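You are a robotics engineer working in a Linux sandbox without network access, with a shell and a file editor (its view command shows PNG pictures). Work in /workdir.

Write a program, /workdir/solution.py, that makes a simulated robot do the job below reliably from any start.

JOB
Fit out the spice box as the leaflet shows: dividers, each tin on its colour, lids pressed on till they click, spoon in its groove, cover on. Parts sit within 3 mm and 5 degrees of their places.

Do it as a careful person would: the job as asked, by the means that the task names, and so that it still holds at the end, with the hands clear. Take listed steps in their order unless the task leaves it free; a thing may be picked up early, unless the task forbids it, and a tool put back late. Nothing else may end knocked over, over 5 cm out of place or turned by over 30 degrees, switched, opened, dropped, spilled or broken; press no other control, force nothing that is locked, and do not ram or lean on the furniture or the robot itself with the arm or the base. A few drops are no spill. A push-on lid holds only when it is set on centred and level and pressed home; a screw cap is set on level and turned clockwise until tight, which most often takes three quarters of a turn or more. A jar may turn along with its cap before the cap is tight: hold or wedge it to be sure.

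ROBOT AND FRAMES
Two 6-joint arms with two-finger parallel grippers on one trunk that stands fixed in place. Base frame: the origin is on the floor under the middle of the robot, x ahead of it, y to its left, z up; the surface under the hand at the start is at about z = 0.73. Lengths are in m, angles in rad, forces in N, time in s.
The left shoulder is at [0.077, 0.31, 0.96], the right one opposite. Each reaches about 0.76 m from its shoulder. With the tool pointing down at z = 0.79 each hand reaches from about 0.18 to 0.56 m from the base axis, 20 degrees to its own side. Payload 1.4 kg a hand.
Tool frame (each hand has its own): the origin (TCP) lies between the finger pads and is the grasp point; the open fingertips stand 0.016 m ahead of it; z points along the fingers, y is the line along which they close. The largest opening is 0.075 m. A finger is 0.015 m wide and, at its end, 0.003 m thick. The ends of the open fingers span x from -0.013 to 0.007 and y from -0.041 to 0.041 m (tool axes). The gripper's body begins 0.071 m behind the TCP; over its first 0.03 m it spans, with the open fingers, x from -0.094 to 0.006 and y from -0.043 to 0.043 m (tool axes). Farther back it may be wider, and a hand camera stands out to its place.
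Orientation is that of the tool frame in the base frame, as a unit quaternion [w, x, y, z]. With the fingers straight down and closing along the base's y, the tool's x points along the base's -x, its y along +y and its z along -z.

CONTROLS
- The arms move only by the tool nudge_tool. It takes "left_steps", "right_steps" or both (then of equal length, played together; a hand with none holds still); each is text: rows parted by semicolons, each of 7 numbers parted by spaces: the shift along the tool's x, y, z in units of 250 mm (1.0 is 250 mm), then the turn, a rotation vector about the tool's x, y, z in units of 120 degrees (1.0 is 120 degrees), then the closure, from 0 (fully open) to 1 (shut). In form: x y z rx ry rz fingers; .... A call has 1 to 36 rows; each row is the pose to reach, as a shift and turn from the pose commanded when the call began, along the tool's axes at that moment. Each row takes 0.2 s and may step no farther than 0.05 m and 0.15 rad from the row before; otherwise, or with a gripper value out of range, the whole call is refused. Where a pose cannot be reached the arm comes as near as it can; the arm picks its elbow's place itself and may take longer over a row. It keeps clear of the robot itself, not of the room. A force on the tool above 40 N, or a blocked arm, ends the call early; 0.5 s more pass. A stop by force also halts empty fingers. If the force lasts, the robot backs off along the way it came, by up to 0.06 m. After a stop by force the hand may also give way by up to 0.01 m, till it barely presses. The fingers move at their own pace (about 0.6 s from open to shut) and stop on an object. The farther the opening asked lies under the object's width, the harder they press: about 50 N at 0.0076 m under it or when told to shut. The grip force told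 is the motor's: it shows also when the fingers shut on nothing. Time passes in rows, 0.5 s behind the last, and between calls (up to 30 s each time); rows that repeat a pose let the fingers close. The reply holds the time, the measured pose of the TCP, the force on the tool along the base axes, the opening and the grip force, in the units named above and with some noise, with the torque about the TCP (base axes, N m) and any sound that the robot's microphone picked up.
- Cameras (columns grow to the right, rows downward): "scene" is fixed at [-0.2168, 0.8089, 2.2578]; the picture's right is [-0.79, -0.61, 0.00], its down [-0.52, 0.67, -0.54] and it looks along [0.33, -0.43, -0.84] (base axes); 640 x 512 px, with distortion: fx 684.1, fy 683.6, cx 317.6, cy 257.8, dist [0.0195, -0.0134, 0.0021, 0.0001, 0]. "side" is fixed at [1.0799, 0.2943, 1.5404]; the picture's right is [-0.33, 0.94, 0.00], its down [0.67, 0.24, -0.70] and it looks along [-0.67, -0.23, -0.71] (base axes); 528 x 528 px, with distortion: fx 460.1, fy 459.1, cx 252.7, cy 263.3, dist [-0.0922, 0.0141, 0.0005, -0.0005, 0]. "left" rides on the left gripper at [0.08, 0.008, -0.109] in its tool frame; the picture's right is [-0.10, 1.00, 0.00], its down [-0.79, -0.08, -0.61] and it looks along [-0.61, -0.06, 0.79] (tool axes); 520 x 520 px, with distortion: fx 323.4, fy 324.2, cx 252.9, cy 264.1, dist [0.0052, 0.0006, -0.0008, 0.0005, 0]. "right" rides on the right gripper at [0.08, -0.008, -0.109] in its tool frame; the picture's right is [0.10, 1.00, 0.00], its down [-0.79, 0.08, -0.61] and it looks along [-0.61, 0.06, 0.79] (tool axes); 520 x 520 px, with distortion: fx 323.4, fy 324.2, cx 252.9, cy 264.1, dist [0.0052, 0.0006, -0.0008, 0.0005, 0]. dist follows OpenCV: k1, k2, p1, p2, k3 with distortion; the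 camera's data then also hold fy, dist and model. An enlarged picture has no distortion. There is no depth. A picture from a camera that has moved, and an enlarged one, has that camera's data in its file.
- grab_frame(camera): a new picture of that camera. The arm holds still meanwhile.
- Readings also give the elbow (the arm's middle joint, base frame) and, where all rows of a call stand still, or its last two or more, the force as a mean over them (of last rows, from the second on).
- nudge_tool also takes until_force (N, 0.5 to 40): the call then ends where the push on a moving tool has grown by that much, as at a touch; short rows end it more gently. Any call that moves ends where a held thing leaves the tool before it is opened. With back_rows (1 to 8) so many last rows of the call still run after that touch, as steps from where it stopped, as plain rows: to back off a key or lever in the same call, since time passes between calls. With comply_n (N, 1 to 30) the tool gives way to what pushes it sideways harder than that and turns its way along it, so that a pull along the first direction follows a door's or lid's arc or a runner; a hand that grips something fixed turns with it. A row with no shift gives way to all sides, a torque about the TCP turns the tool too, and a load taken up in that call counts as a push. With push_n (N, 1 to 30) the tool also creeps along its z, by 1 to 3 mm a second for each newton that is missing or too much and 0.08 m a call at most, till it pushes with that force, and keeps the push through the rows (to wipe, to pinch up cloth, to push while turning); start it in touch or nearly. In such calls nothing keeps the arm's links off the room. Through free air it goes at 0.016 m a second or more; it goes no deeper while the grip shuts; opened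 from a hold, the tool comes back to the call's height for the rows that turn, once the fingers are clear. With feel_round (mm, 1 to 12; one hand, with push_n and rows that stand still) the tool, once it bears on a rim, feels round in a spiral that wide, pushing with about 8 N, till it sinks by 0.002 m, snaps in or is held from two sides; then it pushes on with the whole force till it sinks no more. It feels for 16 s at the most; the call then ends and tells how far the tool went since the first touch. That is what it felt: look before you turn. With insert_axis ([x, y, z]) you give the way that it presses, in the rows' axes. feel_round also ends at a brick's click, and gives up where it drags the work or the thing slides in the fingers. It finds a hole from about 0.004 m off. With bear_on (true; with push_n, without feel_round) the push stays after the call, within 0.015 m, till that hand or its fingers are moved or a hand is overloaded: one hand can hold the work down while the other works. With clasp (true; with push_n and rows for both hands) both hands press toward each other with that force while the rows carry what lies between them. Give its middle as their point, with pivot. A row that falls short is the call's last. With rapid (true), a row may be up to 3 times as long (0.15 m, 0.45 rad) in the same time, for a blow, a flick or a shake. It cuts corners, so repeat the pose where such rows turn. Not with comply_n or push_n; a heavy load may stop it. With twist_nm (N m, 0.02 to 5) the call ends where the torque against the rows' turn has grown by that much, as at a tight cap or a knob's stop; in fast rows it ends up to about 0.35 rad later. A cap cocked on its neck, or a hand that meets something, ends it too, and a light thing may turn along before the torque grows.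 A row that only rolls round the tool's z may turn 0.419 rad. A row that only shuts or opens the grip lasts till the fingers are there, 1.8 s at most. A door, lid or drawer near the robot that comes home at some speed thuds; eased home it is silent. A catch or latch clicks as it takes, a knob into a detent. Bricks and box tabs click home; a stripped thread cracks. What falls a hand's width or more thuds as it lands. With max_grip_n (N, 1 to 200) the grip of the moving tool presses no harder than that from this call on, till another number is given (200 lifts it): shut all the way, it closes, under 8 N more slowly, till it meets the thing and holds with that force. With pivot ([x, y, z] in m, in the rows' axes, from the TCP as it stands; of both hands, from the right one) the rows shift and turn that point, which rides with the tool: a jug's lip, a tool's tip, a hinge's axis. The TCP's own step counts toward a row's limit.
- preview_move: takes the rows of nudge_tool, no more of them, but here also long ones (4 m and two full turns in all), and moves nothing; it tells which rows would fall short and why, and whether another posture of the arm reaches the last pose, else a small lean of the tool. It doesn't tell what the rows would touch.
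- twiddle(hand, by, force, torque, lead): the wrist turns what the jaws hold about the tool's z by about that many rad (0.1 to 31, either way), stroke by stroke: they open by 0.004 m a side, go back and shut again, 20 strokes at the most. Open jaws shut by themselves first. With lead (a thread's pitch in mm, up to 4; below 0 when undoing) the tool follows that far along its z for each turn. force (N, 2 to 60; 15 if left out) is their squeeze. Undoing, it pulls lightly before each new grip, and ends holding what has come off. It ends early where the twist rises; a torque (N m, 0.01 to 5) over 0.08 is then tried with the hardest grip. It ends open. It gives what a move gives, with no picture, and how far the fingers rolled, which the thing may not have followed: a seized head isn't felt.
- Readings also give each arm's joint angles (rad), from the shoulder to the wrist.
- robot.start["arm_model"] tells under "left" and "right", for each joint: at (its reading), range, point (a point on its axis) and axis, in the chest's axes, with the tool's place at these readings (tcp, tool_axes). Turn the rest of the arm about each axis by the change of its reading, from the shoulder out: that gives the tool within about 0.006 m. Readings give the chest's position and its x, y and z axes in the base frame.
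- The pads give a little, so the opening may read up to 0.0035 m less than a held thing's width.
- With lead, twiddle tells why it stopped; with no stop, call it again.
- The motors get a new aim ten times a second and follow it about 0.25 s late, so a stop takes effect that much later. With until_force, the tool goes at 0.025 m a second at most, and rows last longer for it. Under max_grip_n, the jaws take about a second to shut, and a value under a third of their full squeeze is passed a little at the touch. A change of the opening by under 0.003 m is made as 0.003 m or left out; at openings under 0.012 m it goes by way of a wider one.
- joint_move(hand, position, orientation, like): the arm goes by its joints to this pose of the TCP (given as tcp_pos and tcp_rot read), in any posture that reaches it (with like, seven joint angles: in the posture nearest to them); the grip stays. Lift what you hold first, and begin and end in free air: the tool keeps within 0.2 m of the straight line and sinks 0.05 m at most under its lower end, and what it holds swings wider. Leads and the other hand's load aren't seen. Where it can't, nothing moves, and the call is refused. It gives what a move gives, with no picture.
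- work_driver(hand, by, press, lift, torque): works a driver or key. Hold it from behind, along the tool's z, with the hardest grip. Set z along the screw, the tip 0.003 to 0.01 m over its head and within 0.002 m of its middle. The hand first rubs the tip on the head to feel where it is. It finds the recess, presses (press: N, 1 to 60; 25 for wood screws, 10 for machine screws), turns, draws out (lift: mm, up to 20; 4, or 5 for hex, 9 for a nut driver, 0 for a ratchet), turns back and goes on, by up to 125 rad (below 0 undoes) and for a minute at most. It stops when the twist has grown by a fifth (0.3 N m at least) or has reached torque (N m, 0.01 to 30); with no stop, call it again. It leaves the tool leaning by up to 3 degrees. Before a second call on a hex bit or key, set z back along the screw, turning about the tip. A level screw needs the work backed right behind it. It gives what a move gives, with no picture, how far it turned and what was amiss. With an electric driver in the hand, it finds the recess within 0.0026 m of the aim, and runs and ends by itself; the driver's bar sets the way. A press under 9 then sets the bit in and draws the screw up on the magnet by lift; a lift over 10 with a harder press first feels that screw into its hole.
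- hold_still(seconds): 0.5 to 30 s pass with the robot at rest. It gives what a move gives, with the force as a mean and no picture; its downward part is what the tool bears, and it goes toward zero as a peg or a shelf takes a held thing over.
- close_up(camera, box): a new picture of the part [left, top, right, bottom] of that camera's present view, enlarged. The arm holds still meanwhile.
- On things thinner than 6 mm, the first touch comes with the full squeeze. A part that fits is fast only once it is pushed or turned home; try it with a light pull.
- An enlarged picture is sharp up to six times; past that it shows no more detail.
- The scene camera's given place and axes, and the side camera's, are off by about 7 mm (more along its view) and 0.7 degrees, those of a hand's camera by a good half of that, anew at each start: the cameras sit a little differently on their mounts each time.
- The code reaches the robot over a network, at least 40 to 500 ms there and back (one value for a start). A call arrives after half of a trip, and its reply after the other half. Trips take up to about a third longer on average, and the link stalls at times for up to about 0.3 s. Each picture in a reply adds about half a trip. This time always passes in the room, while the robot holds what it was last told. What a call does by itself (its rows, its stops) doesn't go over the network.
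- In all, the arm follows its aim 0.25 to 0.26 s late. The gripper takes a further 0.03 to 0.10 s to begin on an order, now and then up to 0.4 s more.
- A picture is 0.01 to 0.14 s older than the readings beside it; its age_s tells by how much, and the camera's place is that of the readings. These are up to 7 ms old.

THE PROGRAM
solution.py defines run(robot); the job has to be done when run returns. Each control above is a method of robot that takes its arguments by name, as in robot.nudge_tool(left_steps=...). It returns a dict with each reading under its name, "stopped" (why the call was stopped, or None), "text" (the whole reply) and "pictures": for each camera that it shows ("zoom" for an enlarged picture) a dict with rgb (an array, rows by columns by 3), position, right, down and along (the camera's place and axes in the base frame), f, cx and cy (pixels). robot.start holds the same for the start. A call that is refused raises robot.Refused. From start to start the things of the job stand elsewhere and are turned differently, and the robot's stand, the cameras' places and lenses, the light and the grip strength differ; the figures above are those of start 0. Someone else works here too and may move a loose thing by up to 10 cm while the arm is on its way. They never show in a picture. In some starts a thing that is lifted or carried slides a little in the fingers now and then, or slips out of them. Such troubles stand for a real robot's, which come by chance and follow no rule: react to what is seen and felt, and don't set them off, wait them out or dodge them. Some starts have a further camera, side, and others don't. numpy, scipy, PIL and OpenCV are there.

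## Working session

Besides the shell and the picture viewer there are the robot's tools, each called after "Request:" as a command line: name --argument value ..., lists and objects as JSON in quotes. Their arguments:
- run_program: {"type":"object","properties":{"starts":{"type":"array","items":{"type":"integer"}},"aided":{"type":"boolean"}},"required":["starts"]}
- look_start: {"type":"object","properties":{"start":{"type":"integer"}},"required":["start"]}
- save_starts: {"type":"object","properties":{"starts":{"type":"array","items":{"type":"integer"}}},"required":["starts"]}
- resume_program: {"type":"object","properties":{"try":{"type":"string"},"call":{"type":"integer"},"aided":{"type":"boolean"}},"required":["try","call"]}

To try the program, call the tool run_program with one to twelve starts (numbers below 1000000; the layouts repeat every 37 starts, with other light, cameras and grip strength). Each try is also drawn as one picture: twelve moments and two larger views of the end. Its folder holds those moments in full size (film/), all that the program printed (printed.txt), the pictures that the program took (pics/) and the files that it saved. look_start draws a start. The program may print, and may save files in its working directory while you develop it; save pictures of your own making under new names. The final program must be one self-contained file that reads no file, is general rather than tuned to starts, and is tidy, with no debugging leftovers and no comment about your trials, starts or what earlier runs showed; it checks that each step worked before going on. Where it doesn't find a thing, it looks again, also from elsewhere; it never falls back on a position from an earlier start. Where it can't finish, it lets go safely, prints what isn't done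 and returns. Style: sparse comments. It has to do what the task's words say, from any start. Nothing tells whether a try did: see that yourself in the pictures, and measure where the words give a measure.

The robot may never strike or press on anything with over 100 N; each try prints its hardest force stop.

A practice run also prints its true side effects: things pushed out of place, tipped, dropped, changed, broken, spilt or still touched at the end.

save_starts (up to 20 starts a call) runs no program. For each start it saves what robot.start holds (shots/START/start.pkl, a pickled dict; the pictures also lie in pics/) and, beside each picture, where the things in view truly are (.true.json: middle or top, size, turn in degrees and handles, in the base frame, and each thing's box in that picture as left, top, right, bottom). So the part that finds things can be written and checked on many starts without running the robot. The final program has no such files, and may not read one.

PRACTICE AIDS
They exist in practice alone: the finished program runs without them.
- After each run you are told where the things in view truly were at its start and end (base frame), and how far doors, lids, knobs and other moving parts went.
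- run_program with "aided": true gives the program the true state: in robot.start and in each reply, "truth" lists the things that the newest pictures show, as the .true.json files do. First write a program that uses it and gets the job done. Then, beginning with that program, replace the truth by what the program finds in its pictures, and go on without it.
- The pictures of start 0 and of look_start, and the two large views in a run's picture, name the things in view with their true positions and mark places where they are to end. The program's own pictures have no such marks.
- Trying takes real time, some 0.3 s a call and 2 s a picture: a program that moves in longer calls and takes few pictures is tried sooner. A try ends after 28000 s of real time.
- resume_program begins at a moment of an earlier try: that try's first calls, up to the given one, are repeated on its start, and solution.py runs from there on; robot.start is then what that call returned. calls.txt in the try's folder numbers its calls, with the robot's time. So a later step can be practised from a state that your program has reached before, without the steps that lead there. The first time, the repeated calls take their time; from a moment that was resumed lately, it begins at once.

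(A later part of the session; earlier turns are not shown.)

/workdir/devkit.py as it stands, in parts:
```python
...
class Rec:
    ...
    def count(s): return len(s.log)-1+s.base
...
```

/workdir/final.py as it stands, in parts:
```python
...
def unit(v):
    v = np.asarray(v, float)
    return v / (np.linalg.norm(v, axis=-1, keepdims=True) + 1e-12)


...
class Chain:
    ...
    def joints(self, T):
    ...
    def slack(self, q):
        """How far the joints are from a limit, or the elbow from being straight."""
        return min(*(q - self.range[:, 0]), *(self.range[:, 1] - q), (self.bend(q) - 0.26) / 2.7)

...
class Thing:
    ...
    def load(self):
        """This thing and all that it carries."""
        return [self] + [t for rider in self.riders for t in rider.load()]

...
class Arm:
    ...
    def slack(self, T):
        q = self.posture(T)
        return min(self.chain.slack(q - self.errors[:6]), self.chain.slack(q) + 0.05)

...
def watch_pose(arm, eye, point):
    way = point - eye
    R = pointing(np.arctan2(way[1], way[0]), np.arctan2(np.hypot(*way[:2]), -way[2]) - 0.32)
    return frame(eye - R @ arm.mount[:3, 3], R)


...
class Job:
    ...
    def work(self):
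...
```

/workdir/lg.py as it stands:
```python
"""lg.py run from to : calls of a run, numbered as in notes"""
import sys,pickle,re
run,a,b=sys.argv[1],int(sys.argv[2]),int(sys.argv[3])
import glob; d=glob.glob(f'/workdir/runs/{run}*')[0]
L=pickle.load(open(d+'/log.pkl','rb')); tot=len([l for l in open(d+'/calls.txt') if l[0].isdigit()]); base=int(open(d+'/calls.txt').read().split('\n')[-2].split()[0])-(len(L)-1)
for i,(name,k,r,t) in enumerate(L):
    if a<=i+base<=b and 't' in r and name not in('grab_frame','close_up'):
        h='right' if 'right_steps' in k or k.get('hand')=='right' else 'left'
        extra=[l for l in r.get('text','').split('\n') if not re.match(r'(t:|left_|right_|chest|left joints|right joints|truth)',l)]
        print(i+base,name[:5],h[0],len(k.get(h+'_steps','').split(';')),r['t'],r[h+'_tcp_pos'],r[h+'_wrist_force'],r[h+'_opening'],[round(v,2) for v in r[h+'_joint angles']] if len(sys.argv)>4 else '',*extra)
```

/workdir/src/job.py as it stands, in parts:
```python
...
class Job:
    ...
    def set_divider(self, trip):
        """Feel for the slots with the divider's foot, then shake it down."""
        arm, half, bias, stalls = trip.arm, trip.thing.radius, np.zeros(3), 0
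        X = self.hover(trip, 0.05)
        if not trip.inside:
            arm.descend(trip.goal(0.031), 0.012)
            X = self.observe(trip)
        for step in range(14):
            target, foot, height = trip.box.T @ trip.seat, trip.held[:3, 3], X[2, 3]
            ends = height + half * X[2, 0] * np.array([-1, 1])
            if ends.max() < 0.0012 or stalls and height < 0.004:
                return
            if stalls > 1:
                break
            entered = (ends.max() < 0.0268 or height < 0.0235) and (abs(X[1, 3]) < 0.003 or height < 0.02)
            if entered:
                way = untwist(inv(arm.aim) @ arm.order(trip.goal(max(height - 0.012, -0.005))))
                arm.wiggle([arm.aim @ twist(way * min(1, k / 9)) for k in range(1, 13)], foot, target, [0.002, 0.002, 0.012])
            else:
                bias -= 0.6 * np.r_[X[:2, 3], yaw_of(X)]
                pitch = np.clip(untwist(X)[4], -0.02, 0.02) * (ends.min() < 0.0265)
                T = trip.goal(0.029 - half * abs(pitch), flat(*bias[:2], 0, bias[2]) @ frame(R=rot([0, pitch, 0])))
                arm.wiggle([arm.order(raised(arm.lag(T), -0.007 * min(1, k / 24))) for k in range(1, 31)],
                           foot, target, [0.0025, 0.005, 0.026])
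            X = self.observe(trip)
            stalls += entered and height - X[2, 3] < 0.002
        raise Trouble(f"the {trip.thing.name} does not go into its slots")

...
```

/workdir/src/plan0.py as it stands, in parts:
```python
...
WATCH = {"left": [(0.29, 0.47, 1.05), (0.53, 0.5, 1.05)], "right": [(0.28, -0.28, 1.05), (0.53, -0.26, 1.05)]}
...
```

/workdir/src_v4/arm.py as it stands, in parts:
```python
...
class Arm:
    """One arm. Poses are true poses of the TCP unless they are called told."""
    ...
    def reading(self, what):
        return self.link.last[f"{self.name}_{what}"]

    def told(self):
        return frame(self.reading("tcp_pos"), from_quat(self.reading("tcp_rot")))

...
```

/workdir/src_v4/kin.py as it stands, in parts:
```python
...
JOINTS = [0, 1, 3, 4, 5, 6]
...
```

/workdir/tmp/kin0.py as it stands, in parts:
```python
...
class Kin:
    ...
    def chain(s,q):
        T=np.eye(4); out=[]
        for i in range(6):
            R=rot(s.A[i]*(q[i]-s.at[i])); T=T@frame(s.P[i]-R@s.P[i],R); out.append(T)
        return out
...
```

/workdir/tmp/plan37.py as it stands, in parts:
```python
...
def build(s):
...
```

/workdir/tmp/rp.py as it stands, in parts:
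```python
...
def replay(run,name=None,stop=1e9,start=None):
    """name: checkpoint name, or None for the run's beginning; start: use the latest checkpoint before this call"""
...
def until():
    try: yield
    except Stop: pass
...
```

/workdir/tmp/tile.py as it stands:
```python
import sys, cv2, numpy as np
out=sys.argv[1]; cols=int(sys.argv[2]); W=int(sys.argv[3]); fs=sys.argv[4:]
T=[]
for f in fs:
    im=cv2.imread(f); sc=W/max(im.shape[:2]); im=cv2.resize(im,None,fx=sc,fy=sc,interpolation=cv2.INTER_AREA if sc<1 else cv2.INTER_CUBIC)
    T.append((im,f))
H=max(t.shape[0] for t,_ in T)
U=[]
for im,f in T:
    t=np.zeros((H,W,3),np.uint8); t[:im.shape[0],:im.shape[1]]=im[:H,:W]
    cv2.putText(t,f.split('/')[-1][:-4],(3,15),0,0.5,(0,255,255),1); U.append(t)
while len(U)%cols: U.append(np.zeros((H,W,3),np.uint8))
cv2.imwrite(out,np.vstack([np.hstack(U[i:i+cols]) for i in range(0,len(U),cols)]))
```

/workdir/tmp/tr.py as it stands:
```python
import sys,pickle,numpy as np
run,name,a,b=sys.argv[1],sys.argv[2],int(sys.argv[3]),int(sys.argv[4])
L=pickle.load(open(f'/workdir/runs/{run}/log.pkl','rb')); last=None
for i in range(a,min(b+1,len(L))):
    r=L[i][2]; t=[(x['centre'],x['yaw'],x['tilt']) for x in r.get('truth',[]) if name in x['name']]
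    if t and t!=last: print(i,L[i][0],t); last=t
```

```bash
cd /workdir; cat > tmp/e5.py <<'EOF'
from tmp.ed import *
sub('job.py','''            entered = (ends.max() < 0.0268 or height < 0.0235) and (abs(X[1, 3]) < 0.003 or height < 0.02)
''','''            entered = ends.max() < 0.0268 and (abs(X[1, 3]) < 0.003 or height < 0.02)
''')
EOF
./py tmp/e5.py; cat > tmp/w.py <<'EOF'
from tmp.plan37 import *
for s in (13,16,19,21,25,28,33,5,9):
    J=build(s); W=J.world; c=W.box.T[:3,3]
    for arm in J.arms[1:]:
        o=[]
        for eye in [(0.53,-.26,1.05),(.48,-.28,1.02),(.46,-.3,1.0),(.5,-.22,1.0)]:
            T=watch_pose(arm,eye,c); o.append('sl %.2f d %.2f sin %s'%(arm.slack(T),np.linalg.norm(T[:2,3]-c[:2]),[round(abs(unit(eye[:2]-(W.box.T@d.seat)[:2,3])@(W.box.T@d.seat)[:2,1]),2).item() for d in W.dividers]))
        eye=WATCH['right'][0]
        print(s,[round(abs(unit(eye[:2]-(W.box.T@d.seat)[:2,3])@(W.box.T@d.seat)[:2,1]),2).item() for d in W.dividers],*o,sep=' | ')
EOF
./py tmp/w.py
```

```text
13 | [0.99, 0.06, 0.2] | sl -0.28 d 0.25 sin [0.89, 0.51, 0.39] | sl 0.24 d 0.26 sin [0.94, 0.4, 0.26] | sl 0.33 d 0.28 sin [0.96, 0.35, 0.22] | sl 0.19 d 0.21 sin [0.92, 0.46, 0.3]
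16 | [0.11, 0.99, 0.99] | sl -0.47 d 0.31 sin [0.45, 0.88, 0.91] | sl 0.04 d 0.31 sin [0.33, 0.93, 0.95] | sl 0.15 d 0.33 sin [0.28, 0.95, 0.96] | sl 0.09 d 0.26 sin [0.41, 0.9, 0.92]
19 | [0.4, 0.9, 0.93] | sl -0.45 d 0.26 sin [0.23, 0.97, 0.98] | sl 0.08 d 0.26 sin [0.09, 0.99, 1.0] | sl 0.19 d 0.28 sin [0.03, 1.0, 1.0] | sl 0.12 d 0.21 sin [0.19, 0.98, 0.98]
21 | [0.65, 0.73, 0.79] | sl -0.43 d 0.27 sin [0.97, 0.16, 0.3] | sl 0.09 d 0.28 sin [0.93, 0.3, 0.42] | sl 0.20 d 0.29 sin [0.91, 0.35, 0.47] | sl 0.14 d 0.23 sin [0.96, 0.2, 0.35]
25 | [0.22, 0.97, 0.98] | sl -0.47 d 0.30 sin [0.37, 0.92, 0.94] | sl 0.04 d 0.30 sin [0.25, 0.96, 0.97] | sl 0.15 d 0.31 sin [0.2, 0.98, 0.98] | sl 0.09 d 0.25 sin [0.34, 0.93, 0.95]
28 | [0.27, 0.96, 0.97] | sl -0.47 d 0.31 sin [0.3, 0.95, 0.96] | sl 0.04 d 0.31 sin [0.18, 0.98, 0.99] | sl 0.15 d 0.32 sin [0.13, 0.99, 0.99] | sl 0.09 d 0.26 sin [0.27, 0.96, 0.97]
33 | [0.22, 0.98, 0.97] | sl -0.44 d 0.32 sin [0.33, 0.95, 0.94] | sl 0.07 d 0.33 sin [0.21, 0.98, 0.97] | sl 0.18 d 0.34 sin [0.16, 0.99, 0.98] | sl 0.12 d 0.27 sin [0.29, 0.96, 0.95]
5 | [0.34, 0.93, 0.95] | sl -0.26 d 0.29 sin [0.2, 0.98, 0.98] | sl 0.24 d 0.31 sin [0.08, 1.0, 1.0] | sl 0.33 d 0.33 sin [0.04, 1.0, 1.0] | sl 0.19 d 0.25 sin [0.13, 0.99, 0.99]
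9 | [0.42, 0.89, 0.92] | sl -0.24 d 0.27 sin [0.12, 0.99, 0.99] | sl 0.24 d 0.29 sin [0.0, 1.0, 1.0] | sl 0.33 d 0.31 sin [0.05, 1.0, 1.0] | sl 0.19 d 0.23 sin [0.04, 1.0, 1.0]
```

```bash
cd /workdir; F(){ sed 's/|[^|]*| F/F/' runs/044_start$1/notes.txt; }; F 48 | grep -B4 -A6 "purple tin is not"| cut -c1-120;  ./py tmp/tr.py 044_start48 cloves 0 500; echo == 62; F 62 | head -8 | cut -c1-120; ./py tmp/tr.py 044_start62 long 0 60;  F 62 | grep -B4 -A6 "green tin is not"| cut -c1-120; ./py tmp/tr.py 044_start62 cardamom 0 250; echo == 65;  F 65 | head -3;  ./py tmp/tr.py 044_start65 long 0 50; F 65 | awk '/^yellow tin/{f=1} /^blue tin/{exit} f' | grep -v obs | cut -c1-120; ./py tmp/tr.py 044_start65 ginger 0 200; echo == 69;  F 69 | grep -B5 -A6 "fingers do not"| cut -c1-120
```

```text
  rests 1.6 0.5 -0.2 -0.3 -0.0 0.1 | 0.95/196 | 0.81/608 -0.0 -0.1 0.2 -0.0 0.0 0.0 0.77/584 -0.4 0.6 1.7 0.0 -0.0 0.0 c
   self/others 0.96/198:0.1,1.6 0.81/180:-0.2,-1.6 0.75/123:-0.1,0.5 0.78/93:0.8,-0.2 0.96/193:0.9,-1.1
purple tin right relay cost 0.02 lean 5 bend 1.32 1.29 t 925.2 call 483
 seen 0.10/12 10.5 -5.9 -0.1 -0.0 0.0 -0.0 z -0.1 c 486
TROUBLE the purple tin is not where it was c 486
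 find purple tin 0 2 0.53 c 491
purple tin right relay cost 0.02 lean 5 bend 1.64 1.29 t 947.7 call 491
 seen 0.84/101 2.3 2.4 -0.2 -0.0 -0.0 -0.0 z 0.6 c 493
 seen 0.70/85 0.7 -1.2 -0.1 -0.0 0.0 -0.0 z 0.5 c 495
 down -0.7 [-0.6, 0.3, 1.6]
 trim 0 -0.1 -1.2 0.7 -0.1
0 start [([0.445, -0.368, 0.751], -91.0, 0)]
485 nudge_tool [([0.393, -0.337, 0.751], -100.0, 0)]
496 nudge_tool [([0.393, -0.336, 0.751], -100.0, 0)]
497 nudge_tool [([0.393, -0.336, 0.768], -100.0, 0)]
498 nudge_tool [([0.376, -0.058, 0.807], -69.0, 0)]
499 nudge_tool [([0.376, -0.061, 0.751], -70.0, 0)]
== 62
survey ['rac25', 'red59', 'yel53', 'gre61', 'blu65', 'bla50', 'pur59', 'lid95', 'lid93', 'lid92', 'lid92', 'lid87', 'lid
long divider left final cost 2.74 lean 10 bend 0.76 1.83 t 69.5 call 41
 rack 0.37/51 -0.5 -20.2 -0.1 -0.0 -0.0 0.1
TROUBLE the rack is not where it was c 43
 find rack 0 2 0.00 c 48
 find rack 1 4 0.57 c 52
long divider left final cost 0.25 lean 0 bend 2.25 1.65 t 111.0 call 52
 rack 0.82/624 -1.8 1.2 0.7 0.0 0.1 0.3
0 start [([0.281, 0.343, 0.749], -105.0, 0)]
59 nudge_tool [([0.28, 0.342, 0.767], -105.0, 1)]
60 nudge_tool [([0.371, 0.136, 0.804], 90.0, 1)]
 trim 0 0.1 1.0 -0.9 -0.0
 grip 0.0452 55.0
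green tin left final cost 0.16 lean 5 bend 1.61 1.56 t 436.2 call 238
 seen 0.20/24 -10.9 0.6 0.3 -0.0 -0.0 0.0 z 0.3 c 241
TROUBLE the green tin is not where it was c 241
 find green tin 0 2 0.42 c 247
green tin left final cost 0.25 lean 5 bend 1.74 1.48 t 460.8 call 247
 seen 0.72/83 -0.2 -1.9 0.1 0.0 0.0 0.0 z 0.5 c 250
 seen 0.44/51 -1.2 -0.6 0.4 -0.0 -0.0 0.0 z 1.0 c 252
 down 0.3 [0.2, 0.7, 2.4]
 trim 2 0.1 0.9 0.6 0.1
0 start [([0.393, -0.219, 0.751], 113.0, 0)]
233 nudge_tool [([0.393, -0.221, 0.751], 113.0, 0)]
234 nudge_tool [([0.395, -0.22, 0.765], 113.0, 0)]
235 nudge_tool [([0.239, -0.002, 0.809], 173.0, 0)]
236 nudge_tool [([0.238, -0.003, 0.751], 174.0, 0)]
240 nudge_tool [([0.206, 0.051, 0.751], 173.0, 0)]
== 65
survey ['rac14', 'red54', 'yel50', 'gre56', 'blu61', 'bla46', 'pur52', 'lid93', 'lid93', 'lid93', 'lid93', 'lid89', 'lid79', 'spo84', 'cov65']
 find rack 0 2 0.59 c 45
long divider left final cost 0.23 lean 0 bend 2.12 1.63 t 95.9 call 45
0 start [([0.276, 0.411, 0.749], -103.0, 0)]
yellow tin left final cost 0.04 lean 0 bend 1.74 1.30 t 319.2 call 160
 seen 0.53/63 -0.9 -1.0 -0.8 0.0 -0.0 0.0 z 0.8 c 163
 seen 0.23/27 1.9 -0.0 -0.1 -0.0 0.0 -0.0 z 0.7 c 165
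TROUBLE the yellow tin is not where it was c 165
 find yellow tin 0 0 0.00 c 166
 find yellow tin 1 2 0.00 c 170
 find yellow tin 2 4 0.00 c 174
 find yellow tin 3 6 0.59 c 178
yellow tin left final cost 0.25 lean 5 bend 1.91 1.17 t 361.1 call 178
 seen 0.58/66 -0.1 -1.3 -0.3 -0.0 0.0 -0.0 z 0.5 c 180
 seen 0.30/35 -0.3 1.0 -0.4 0.0 0.0 0.0 z 0.1 c 182
TROUBLE the yellow tin is not where it was c 182
 find yellow tin 0 0 0.00 c 183
 find yellow tin 1 2 0.00 c 187
 find yellow tin 2 4 0.00 c 191
 find yellow tin 3 6 0.56 c 195
yellow tin left final cost 0.62 lean 5 bend 1.62 1.17 t 399.5 call 195
 seen 0.66/76 -0.2 -0.4 -0.1 0.0 0.0 0.0 z 0.9 c 197
 seen 0.45/53 0.9 -0.2 -0.1 0.0 0.0 0.0 z 0.8 c 199
 down -1.1 [0.0, 0.0, 1.7]
 trim 0 0.2 0.1 1.1 0.1
 grip 0.0454 55.0
  rests -1.5 -0.9 -0.2 -0.5 0.2 -0.3 | 0.87/180 | 0.69/725 0.0 0.0 0.1 0.0 0.0 -0.0 0.88/830 -1.4 0.2 0.8 -0.0 -0.0 0.2 
   self/others 0.86/178:0.5,-1.4 0.96/200:0.2,-0.9
green tin right relay cost 0.01 lean 0 bend 1.72 1.28 t 453.8 call 227
 seen 0.84/99 1.8 -0.4 0.5 0.0 -0.0 -0.0 z 0.6 c 230
 seen 0.78/93 -0.7 2.1 -0.2 -0.0 -0.0 -0.0 z 0.4 c 232
 down 0.5 [0.1, -1.2, 2.0]
 trim 2 0.1 0.9 0.4 0.3
 grip 0.0452 55.0
SHORT t: 477.7
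TROUBLE the right hand has lost its hold c 237
 find green tin 0 2 0.52 c 243
green tin left final cost 0.21 lean 10 bend 0.96 1.65 t 485.4 call 243
 seen 0.84/92 -1.0 -1.0 0.2 -0.0 0.0 -0.0 z 0.6 c 246
 seen 0.63/65 0.3 0.3 0.2 0.0 0.0 0.0 z 0.8 c 248
 down -3.0 [-0.9, 0.4, 2.5]
 trim 6 4.3 -5.7 7.7 0.2
TROUBLE the fingers do not get to the green tin c 254
green tin left final cost 0.34 lean 5 bend 0.92 1.55 t 511.4 call 255
 seen 0.90/101 -0.4 -1.1 -0.4 -0.0 0.0 0.0 z 0.4 c 257
 seen 0.68/76 1.4 1.1 0.1 0.0 0.0 0.0 z 0.5 c 259
 down -3.7 [-2.0, 2.5, 2.3]
 trim 6 4.0 -5.1 9.0 0.1
TROUBLE the fingers do not get to the green tin c 265
green tin left final cost 0.65 lean 10 bend 0.95 1.65 t 533.5 call 266
 seen 0.93/93 -1.2 2.4 0.1 -0.0 0.0 0.0 z 0.6 c 268
 seen 0.58/51 -1.1 -0.0 1.2 0.0 -0.0 0.0 z 1.8 c 270
 down -4.1 [0.3, 0.6, 2.1]
 trim 6 5.2 -6.6 8.5 0.2
TROUBLE the fingers do not get to the green tin c 276
green tin left final cost 1.06 lean 10 bend 0.98 1.65 t 554.9 call 277
 seen 0.91/97 -0.7 -1.5 -1.4 -0.0 0.0 -0.0 z 0.4 c 279
 seen 0.64/69 1.1 0.6 0.6 -0.0 0.0 0.0 z 0.9 c 281
 down -2.4 [-0.4, 0.6, 2.3]
 trim 6 1.5 -4.1 6.8 -0.1
 grip 0.0455 54.8
  rests 1.2 0.4 -0.2 0.0 -0.0 0.6 | 0.89/195 | 0.69/702 -0.1 0.0 0.0 0.1 0.0 -0.0 0.89/527 -0.0 -0.4 0.3 -0.0 -0.1 -0.1 
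   self/others 0.88/193:-0.9,0.5 0.91/138:0.4,-0.8 0.84/185:0.6,-1.3
0 start [([0.207, 0.035, 0.751], 82.0, 0)]
200 nudge_tool [([0.207, 0.036, 0.751], 82.0, 0)]
== 69
lid of the purple tin right relay cost 0.03 lean 5 bend 1.93 1.21 t 657.5 call 387
 seen 0.95/96 3.5 -0.1 -1.1 -0.0 -0.0 0.0 z -3.3 c 390
 seen 0.81/59 0.2 0.9 0.8 -0.0 -0.0 0.0 z -2.5 c 392
 down -0.1 [-0.6, 0.1, 6.1]
 trim 6 6.5 2.8 0.5 0.3
TROUBLE the fingers do not get to the lid of the purple tin c 398
lid of the purple tin right relay cost 0.15 lean 5 bend 1.99 1.21 t 689.0 call 399
 seen 1.00/100 -1.3 -1.9 0.8 0.0 -0.0 0.0 z -1.7 c 401
 seen 0.95/73 0.2 1.7 0.7 0.0 -0.0 -0.0 z -1.0 c 403
 down -1.1 [-1.2, -1.2, 5.2]
 trim 6 -0.5 0.6 -0.7 0.4
 grip 0.0131 54.9
--
lid of the yellow tin right relay cost 0.09 lean 10 bend 0.93 1.36 t 920.7 call 532
 seen 0.95/95 2.1 -0.7 -1.5 -0.0 -0.0 0.0 z -3.2 c 535
 seen 0.91/70 -1.0 1.1 1.0 0.0 -0.0 0.0 z -2.2 c 537
 down -1.0 [0.1, -0.2, 6.6]
 trim 6 3.3 4.3 1.0 0.1
TROUBLE the fingers do not get to the lid of the yellow tin c 543
lid of the yellow tin right relay cost 0.21 lean 10 bend 0.92 1.36 t 948.7 call 544
 seen 1.00/100 0.6 -1.5 -0.1 -0.0 -0.0 0.0 z -2.3 c 546
 seen 0.99/78 -0.3 2.1 0.9 0.0 -0.0 0.0 z -1.4 c 548
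 down -1.1 [-1.0, 0.2, 3.6]
 trim 6 0.2 0.6 -1.4 0.2
 grip 0.0134 55.6
```

```bash
cd /workdir; ./py lg.py 044_start65 246 255 | cut -c1-230; ./py lg.py 044_start69 391 398 | cut -c1-230; ./py tmp/tile.py tmp/v.png 3 520 runs/044_start65/d0163.png runs/044_start65/d0165.png runs/044_start65/d0182.png runs/044_start62/d0252.png runs/044_start65/d0713.png runs/044_start65/d0715.png; ./py tmp/tile.py tmp/v2.png 1 1300 runs/044_start65/d0690.png runs/044_start65/d0707.png
```

```text
247 nudge l 15 499.9 [0.3327, -0.0821, 0.7779] [-0.9, 0.4, 2.5] 0.0664  head pan, tilt: [0.258, 1.159]
249 nudge l 2 501.4 [0.321, -0.0738, 0.7718] [-3.8, 5.4, 1.3] 0.0664  head pan, tilt: [0.258, 1.159]
250 nudge l 2 502.5 [0.3206, -0.0755, 0.7719] [0.5, -1.1, -2.7] 0.0664  head pan, tilt: [0.258, 1.159]
251 nudge l 2 503.6 [0.324, -0.0787, 0.7738] [4.5, -5.5, -1.5] 0.0664  head pan, tilt: [0.258, 1.159]
252 nudge l 2 504.8 [0.3241, -0.0806, 0.7736] [0.5, -1.0, 0.4] 0.0664  head pan, tilt: [0.258, 1.159]
253 nudge l 2 506.0 [0.3212, -0.0753, 0.7726] [2.4, -3.4, -1.2] 0.0664  head pan, tilt: [0.258, 1.159]
254 nudge l 2 507.1 [0.3215, -0.0766, 0.7735] [2.9, -4.4, -1.1] 0.0664  head pan, tilt: [0.258, 1.159]
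255 nudge l 18 511.4 [0.3245, -0.0798, 0.86] [0.7, -0.2, -2.4] 0.0664  head pan, tilt: [0.258, 1.159]
391 nudge r 19 677.8 [0.3313, -0.2291, 0.7552] [-0.6, 0.1, 6.1] 0.0323  stops so far: 1, the hardest at 44 N
393 nudge r 2 679.1 [0.3314, -0.2287, 0.7549] [1.5, 1.4, 11.2] 0.0323  stops so far: 1, the hardest at 44 N
394 nudge r 2 680.2 [0.3315, -0.2286, 0.7547] [-3.7, -0.3, 10.2] 0.0323  stops so far: 1, the hardest at 44 N
395 nudge r 2 681.2 [0.3314, -0.2285, 0.7548] [2.2, 0.6, 11.0] 0.0323  stops so far: 1, the hardest at 44 N
396 nudge r 2 682.2 [0.3314, -0.2285, 0.7548] [2.2, 0.2, 10.9] 0.0323  stops so far: 1, the hardest at 44 N
397 nudge r 2 683.2 [0.3314, -0.2284, 0.7548] [1.5, 0.4, 10.7] 0.0323  stops so far: 1, the hardest at 44 N
398 nudge r 2 684.2 [0.3314, -0.2284, 0.7548] [2.9, 1.1, 10.6] 0.0323  stops so far: 1, the hardest at 44 N
```

View /workdir/tmp/v.png

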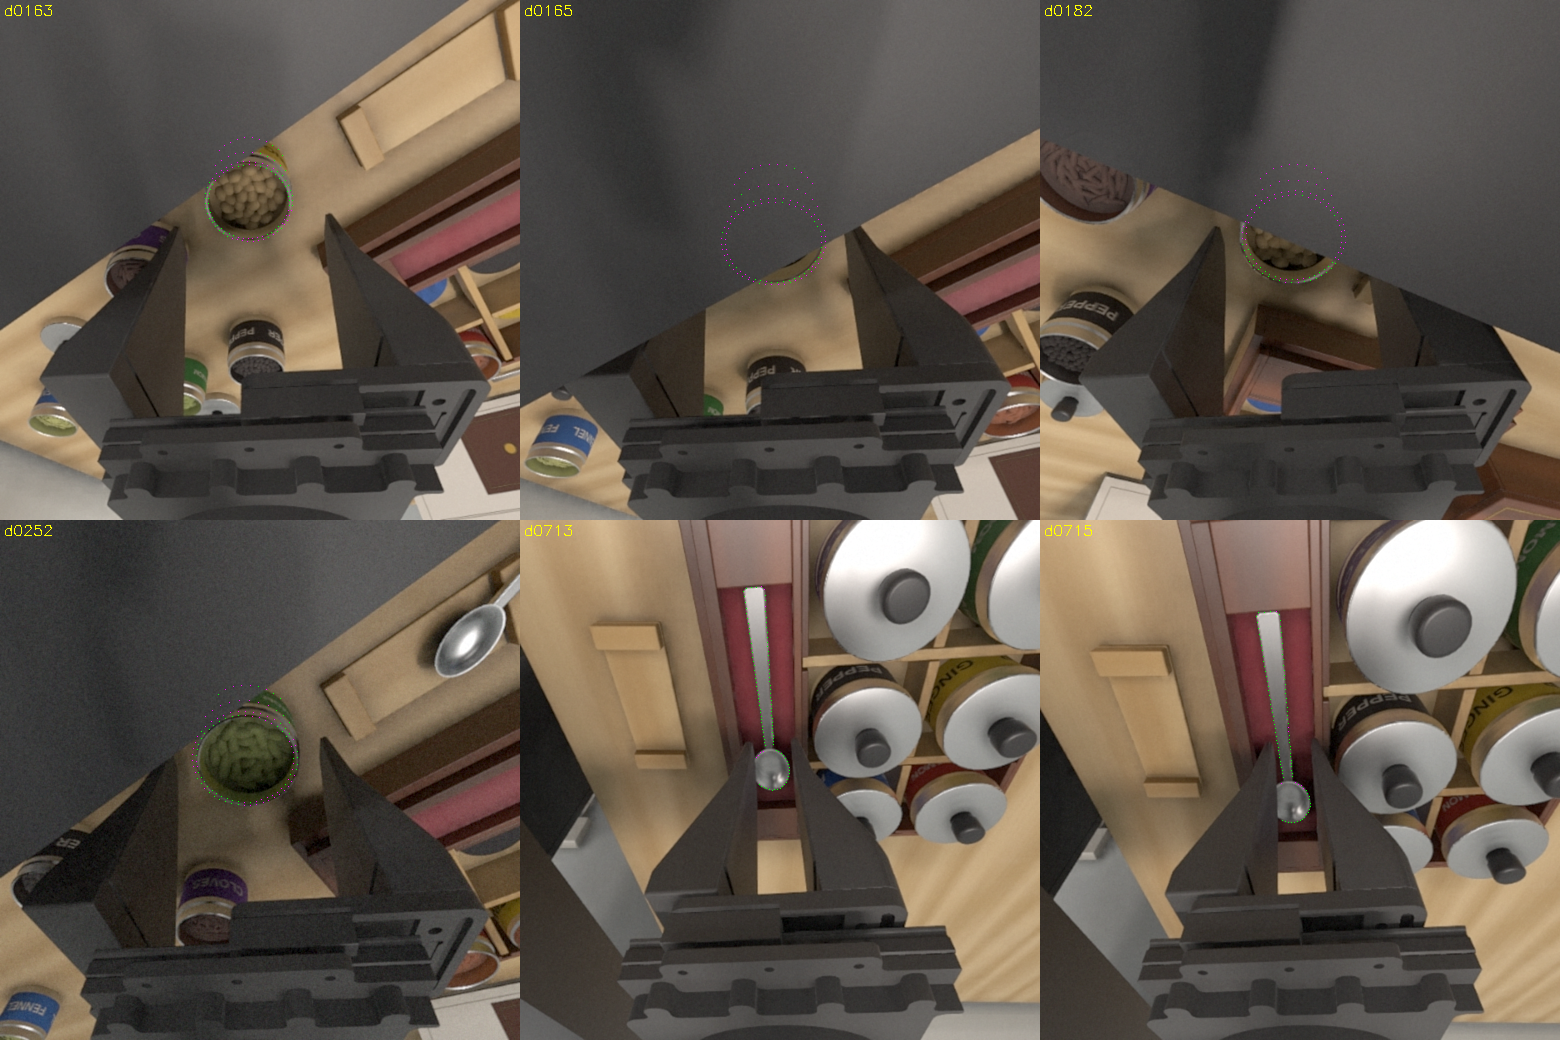

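View /workdir/tmp/v2.png

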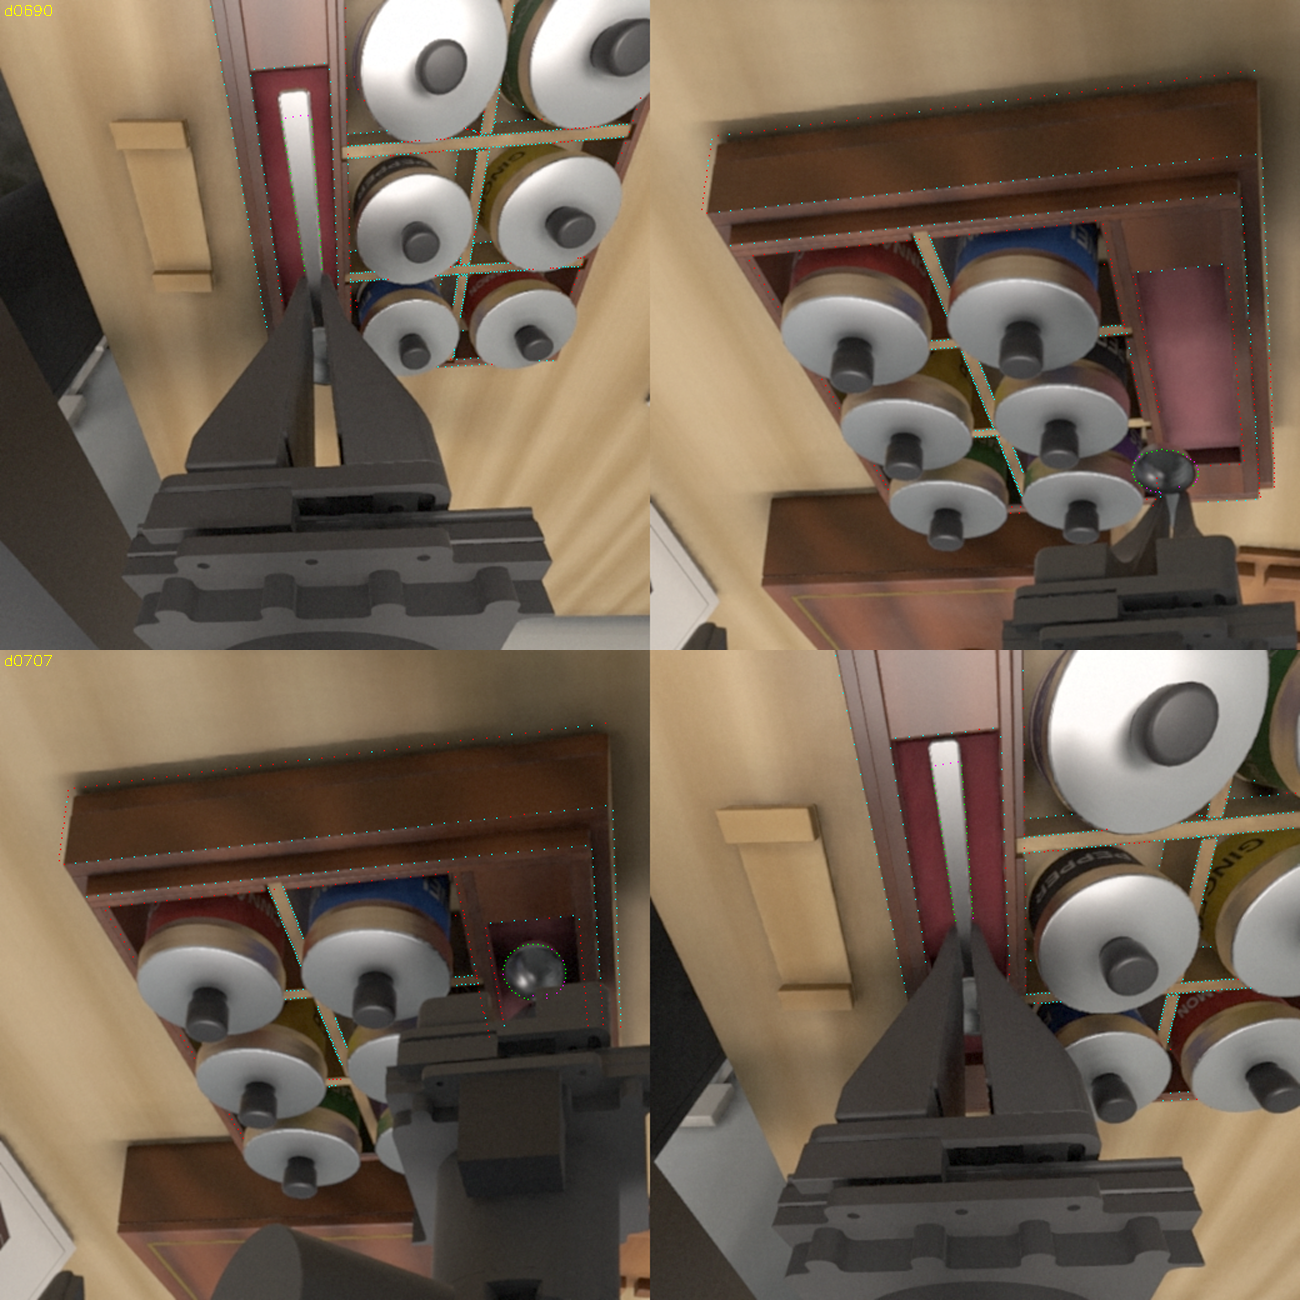

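```bash
cd /workdir; cat lg.py; ./py lg.py 044_start65 244 255 j | cut -c1-250; sed -n 1,73p src/kin.py
```

```text
"""lg.py run from to : calls of a run, numbered as in notes"""
import sys,pickle,re
run,a,b=sys.argv[1],int(sys.argv[2]),int(sys.argv[3])
import glob; d=glob.glob(f'/workdir/runs/{run}*')[0]
L=pickle.load(open(d+'/log.pkl','rb')); tot=len([l for l in open(d+'/calls.txt') if l[0].isdigit()]); base=int(open(d+'/calls.txt').read().split('\n')[-2].split()[0])-(len(L)-1)
for i,(name,k,r,t) in enumerate(L):
    if a<=i+base<=b and 't' in r and name not in('grab_frame','close_up'):
        h='right' if 'right_steps' in k or k.get('hand')=='right' else 'left'
        extra=[l for l in r.get('text','').split('\n') if not re.match(r'(t:|left_|right_|chest|left joints|right joints|truth)',l)]
        print(i+base,name[:5],h[0],len(k.get(h+'_steps','').split(';')),r['t'],r[h+'_tcp_pos'],r[h+'_wrist_force'],r[h+'_opening'],[round(v,2) for v in r[h+'_joint angles']] if len(sys.argv)>4 else '',*extra)
244 nudge r 11 490.6 [0.2967, -0.3059, 1.0018] [-2.1, -0.4, 0.6] 0.0 [-0.04, -0.11, 0.0, 1.82, 1.27, 1.53, -0.08] head pan, tilt: [0.258, 1.159]
245 nudge l 22 495.8 [0.3321, -0.081, 0.8096] [-2.0, 3.1, 1.4] 0.0664 [0.95, 0.95, 0.0, 1.11, 0.95, 1.58, -0.02] head pan, tilt: [0.258, 1.159]
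247 nudge l 15 499.9 [0.3327, -0.0821, 0.7779] [-0.9, 0.4, 2.5] 0.0664 [0.95, 0.99, 0.0, 1.15, 0.86, 1.57, -0.03] head pan, tilt: [0.258, 1.159]
249 nudge l 2 501.4 [0.321, -0.0738, 0.7718] [-3.8, 5.4, 1.3] 0.0664 [0.96, 1.0, 0.0, 1.16, 0.9, 1.55, -0.03] head pan, tilt: [0.258, 1.159]
250 nudge l 2 502.5 [0.3206, -0.0755, 0.7719] [0.5, -1.1, -2.7] 0.0664 [0.96, 1.0, 0.0, 1.16, 0.89, 1.54, -0.04] head pan, tilt: [0.258, 1.159]
251 nudge l 2 503.6 [0.324, -0.0787, 0.7738] [4.5, -5.5, -1.5] 0.0664 [0.96, 1.0, 0.0, 1.15, 0.88, 1.55, -0.04] head pan, tilt: [0.258, 1.159]
252 nudge l 2 504.8 [0.3241, -0.0806, 0.7736] [0.5, -1.0, 0.4] 0.0664 [0.96, 1.0, 0.0, 1.15, 0.87, 1.54, -0.03] head pan, tilt: [0.258, 1.159]
253 nudge l 2 506.0 [0.3212, -0.0753, 0.7726] [2.4, -3.4, -1.2] 0.0664 [0.96, 1.0, 0.0, 1.16, 0.89, 1.55, -0.03] head pan, tilt: [0.258, 1.159]
254 nudge l 2 507.1 [0.3215, -0.0766, 0.7735] [2.9, -4.4, -1.1] 0.0664 [0.96, 1.0, 0.0, 1.16, 0.89, 1.55, -0.04] head pan, tilt: [0.258, 1.159]
255 nudge l 18 511.4 [0.3245, -0.0798, 0.86] [0.7, -0.2, -2.4] 0.0664 [0.96, 0.92, 0.0, 0.96, 1.16, 1.54, -0.04] head pan, tilt: [0.258, 1.159]
from core import *  #dev

MOUNT = {"left": twist([0.08, 0.00796, -0.11, -0.49665, -0.54731, 1.60136]),
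         "right": twist([0.08, -0.00796, -0.11, -0.53415, -0.4831, 1.41528])}
JOINTS = [0, 1, 3, 4, 5, 6]
STRETCHED = np.array([0, np.pi / 2, 0, 0, np.pi / 2, 0])
DOWN = np.diag([-1.0, 1.0, -1.0])


def pointing(yaw, lean=0.0):
    """Tool axes with the camera looking toward yaw and the fingers leaning that way."""
    return rot(UP * yaw) @ rot([0, -lean, 0]) @ DOWN


class Chain:
    """One arm's kinematics as its motors know them."""

    def __init__(self, start, name):
        m = start["arm_model"][name]
        chest = np.round(start["chest position"], 3)
        self.at = np.array(m["at"])[JOINTS]
        self.range = np.array(m["range"])[JOINTS]
        self.point = np.array(m["point"])[JOINTS] + chest
        self.axis = unit(np.array(m["axis"])[JOINTS])
        self.tip = frame(np.array(m["tcp"]) + chest, orthonormal(np.array(m["tool_axes"]).T))
        links = self.links(STRETCHED)
        self.point = np.array([apply(T, p) for T, p in zip(links, self.point)])
        self.axis = np.round([T[:3, :3] @ a for T, a in zip(links, self.axis)])
        tip = links[-1] @ self.tip
        self.tip, self.at = frame(tip[:3, 3], np.round(tip[:3, :3])), STRETCHED
        self.base = self.point[0, :2].copy()
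        self.wrist = apply(inv(self.tip), [self.point[4, 0], self.point[5, 1], self.point[5, 2]])

    def links(self, q):
        T, out = np.eye(4), []
        for p, a, turn in zip(self.point, self.axis, q - self.at):
            R = rot(a * turn)
            T = T @ frame(p - R @ p, R)
            out.append(T)
        return out

    def fk(self, q):
        return self.links(q)[-1] @ self.tip

    def axes(self, q):
        links = self.links(q)
        return (np.array([apply(T, p) for T, p in zip(links, self.point)]),
                np.array([T[:3, :3] @ a for T, a in zip(links, self.axis)]), links[-1] @ self.tip)

    def jacobian(self, q):
        P, A, T = self.axes(q)
        return np.vstack([np.cross(A, T[:3, 3] - P).T, A.T])

    def joints(self, T):
        P = self.point
        W = apply(T, self.wrist)
        az = np.arctan2(W[1] - P[0, 1], W[0] - P[0, 0])
        R = rot(-UP * az) @ T[:3, :3]
        pitch, side = np.arctan2(-R[2, 2], R[0, 2]), np.arcsin(np.clip(R[1, 2], -1, 1))
        hand = P[4, 0] - P[3, 0]
        x = np.hypot(*(W[:2] - P[0, :2])) - (P[1, 0] - P[0, 0]) - hand * np.cos(pitch)
        z = W[2] - P[1, 2] + hand * np.sin(pitch)
        a, fore = P[2, 0] - P[1, 0], P[3] - P[2]
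        b = np.hypot(fore[0], fore[2])
        c = np.clip((x * x + z * z - a * a - b * b) / (2 * a * b), -1, 1)
        bend = np.arccos(c)
        upper = np.arctan2(-z, x) - np.arctan2(b * np.sin(bend), a + b * c)
        elbow = bend + np.arctan2(fore[2], fore[0])
        rest = (rot([0, pitch, 0]) @ rot(UP * side)).T @ R @ self.tip[:3, :3].T
        roll = np.arctan2(rest[2, 1], rest[1, 1])
        return STRETCHED + [az * self.axis[0, 2], upper, elbow, wrap(pitch - upper - elbow),
                            side * self.axis[4, 2], roll * self.axis[5, 0]]
```

```bash
cd /workdir; cat > tmp/t65.py <<'EOF'
from tmp.rp import *
import arm as A
J=replay('044_start65',None,256,start=240)
np.set_printoptions(precision=2,suppress=True,linewidth=200)
send=A.Arm.send
def s(self,aims):
    send(self,aims)
    if self.link.robot.count()>=245: print(self.link.robot.count(),self.name,'aim',np.degrees(self.chain.joints(self.aim)),'read',np.degrees(np.array(self.reading('joint angles'))[JOINTS]),'ik',np.degrees(self.chain.joints(self.told())),self.aim[:3,3]*1e3)
A.Arm.send=s
with until(): J.work()
EOF
./py tmp/t65.py; python3 - <<'EOF'
import pickle
L=pickle.load(open('/workdir/runs/044_start65/log.pkl','rb'))
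print(L[249][1]); print(L[249][2]['text'][:900])
EOF
```

```text
245 left aim [55.2  52.49 66.46 52.51 90.08 -1.75] read [54.72 54.2  63.6  54.32 90.41 -0.97] ik [54.71 54.15 63.59 54.37 90.4  -1.02] [326.68 -80.99 810.44]
247 left aim [55.44 55.58 68.19 47.69 90.12 -1.52] read [54.72 57.01 65.78 49.39 90.18 -1.6 ] ik [54.7  57.04 65.59 49.52 90.21 -1.52] [326.18 -83.68 778.68]
249 left aim [55.44 56.43 68.2  50.98 88.07 -2.5 ] read [54.77 57.52 66.41 51.28 88.58 -1.89] ik [54.77 57.58 66.26 51.4  88.66 -1.85] [312.35 -72.88 773.17]
250 left aim [55.45 55.71 68.21 49.72 87.67 -2.66] read [54.77 57.41 66.69 50.82 88.18 -2.29] ik [54.82 57.35 66.63 50.8  88.23 -2.29] [315.8  -79.76 778.13]
251 left aim [55.46 55.63 68.22 48.93 88.77 -1.52] read [54.77 57.41 66.12 50.48 88.58 -2.18] ik [54.8  57.36 66.07 50.47 88.53 -2.2 ] [319.63 -81.4  778.44]
252 left aim [55.46 55.94 68.23 49.38 88.05 -1.25] read [54.77 57.41 66.   50.08 88.52 -1.72] ik [54.85 57.45 65.93 50.2  88.46 -1.64] [316.   -80.26 776.17]
253 left aim [55.47 55.94 68.24 50.69 88.99 -2.4 ] read [54.77 57.41 66.52 50.88 88.58 -1.72] ik [54.85 57.27 66.62 50.83 88.66 -1.76] [315.79 -73.64 776.56]
254 left aim [55.48 55.72 68.25 49.53 88.02 -2.57] read [54.89 57.3  66.29 50.88 88.69 -2.01] ik [54.92 57.33 66.27 50.97 88.6  -2.1 ] [316.69 -79.8  777.78]
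255 left aim [55.48 50.33 57.31 65.86 88.02 -2.57] read [54.77 52.48 55.18 66.18 88.41 -2.18] ik [54.8  52.41 55.31 66.14 88.43 -2.3 ] [316.69 -79.8  867.73]
256 left aim [ 58.55  53.79  64.09  62.41  86.03 -73.57] read [ 57.7   54.49  62.68  63.48  86.17 -73.11] ik [ 57.71  54.46  62.68  63.49  86.15 -73.13] [328.21 -79.86 811.59]
{'left_steps': '0.04147 -0.01385 0.00766 0.01093 0.02038 0.00477 0.12000; 0.06890 -0.02291 0.01179 0.01833 0.03390 0.00771 0.12000'}
t: 501.4
left_tcp_pos: [0.321, -0.0738, 0.7718]
left_tcp_rot: [0.032, 0.474, 0.879, -0.029]
left_wrist_force: [-3.8, 5.4, 1.3]
left_moment: [-0.01, -0.06, 0.07]
left_opening: 0.0664
left_grip_force: 0.1
left_joint angles: [0.956, 1.004, 0.0, 1.159, 0.895, 1.546, -0.033]
left_elbow: [0.1999, 0.102, 1.1021]
right_tcp_pos: [0.2971, -0.3058, 1.0015]
right_tcp_rot: [0.08, -0.025, 0.996, 0.016]
right_wrist_force: [-1.8, 0.5, 0.2]
right_moment: [-0.04, 0.0, -0.01]
right_opening: 0.0
right_grip_force: 39.1
right_joint angles: [-0.038, -0.106, 0.0, 1.826, 1.265, 1.529, -0.086]
right_elbow: [0.0522, -0.2998, 1.222]
left joints allow a turn about the tool's z of: [2.094, -2.094]
chest position: [-0.0001, -0.0, 0.96]
chest axes: [[1.0, 0.0, 0.0], [0.0, 1.0, 0.0], [0.0, 0.0, 1.0]]
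head pan, tilt: [0.258, 1.159]
```

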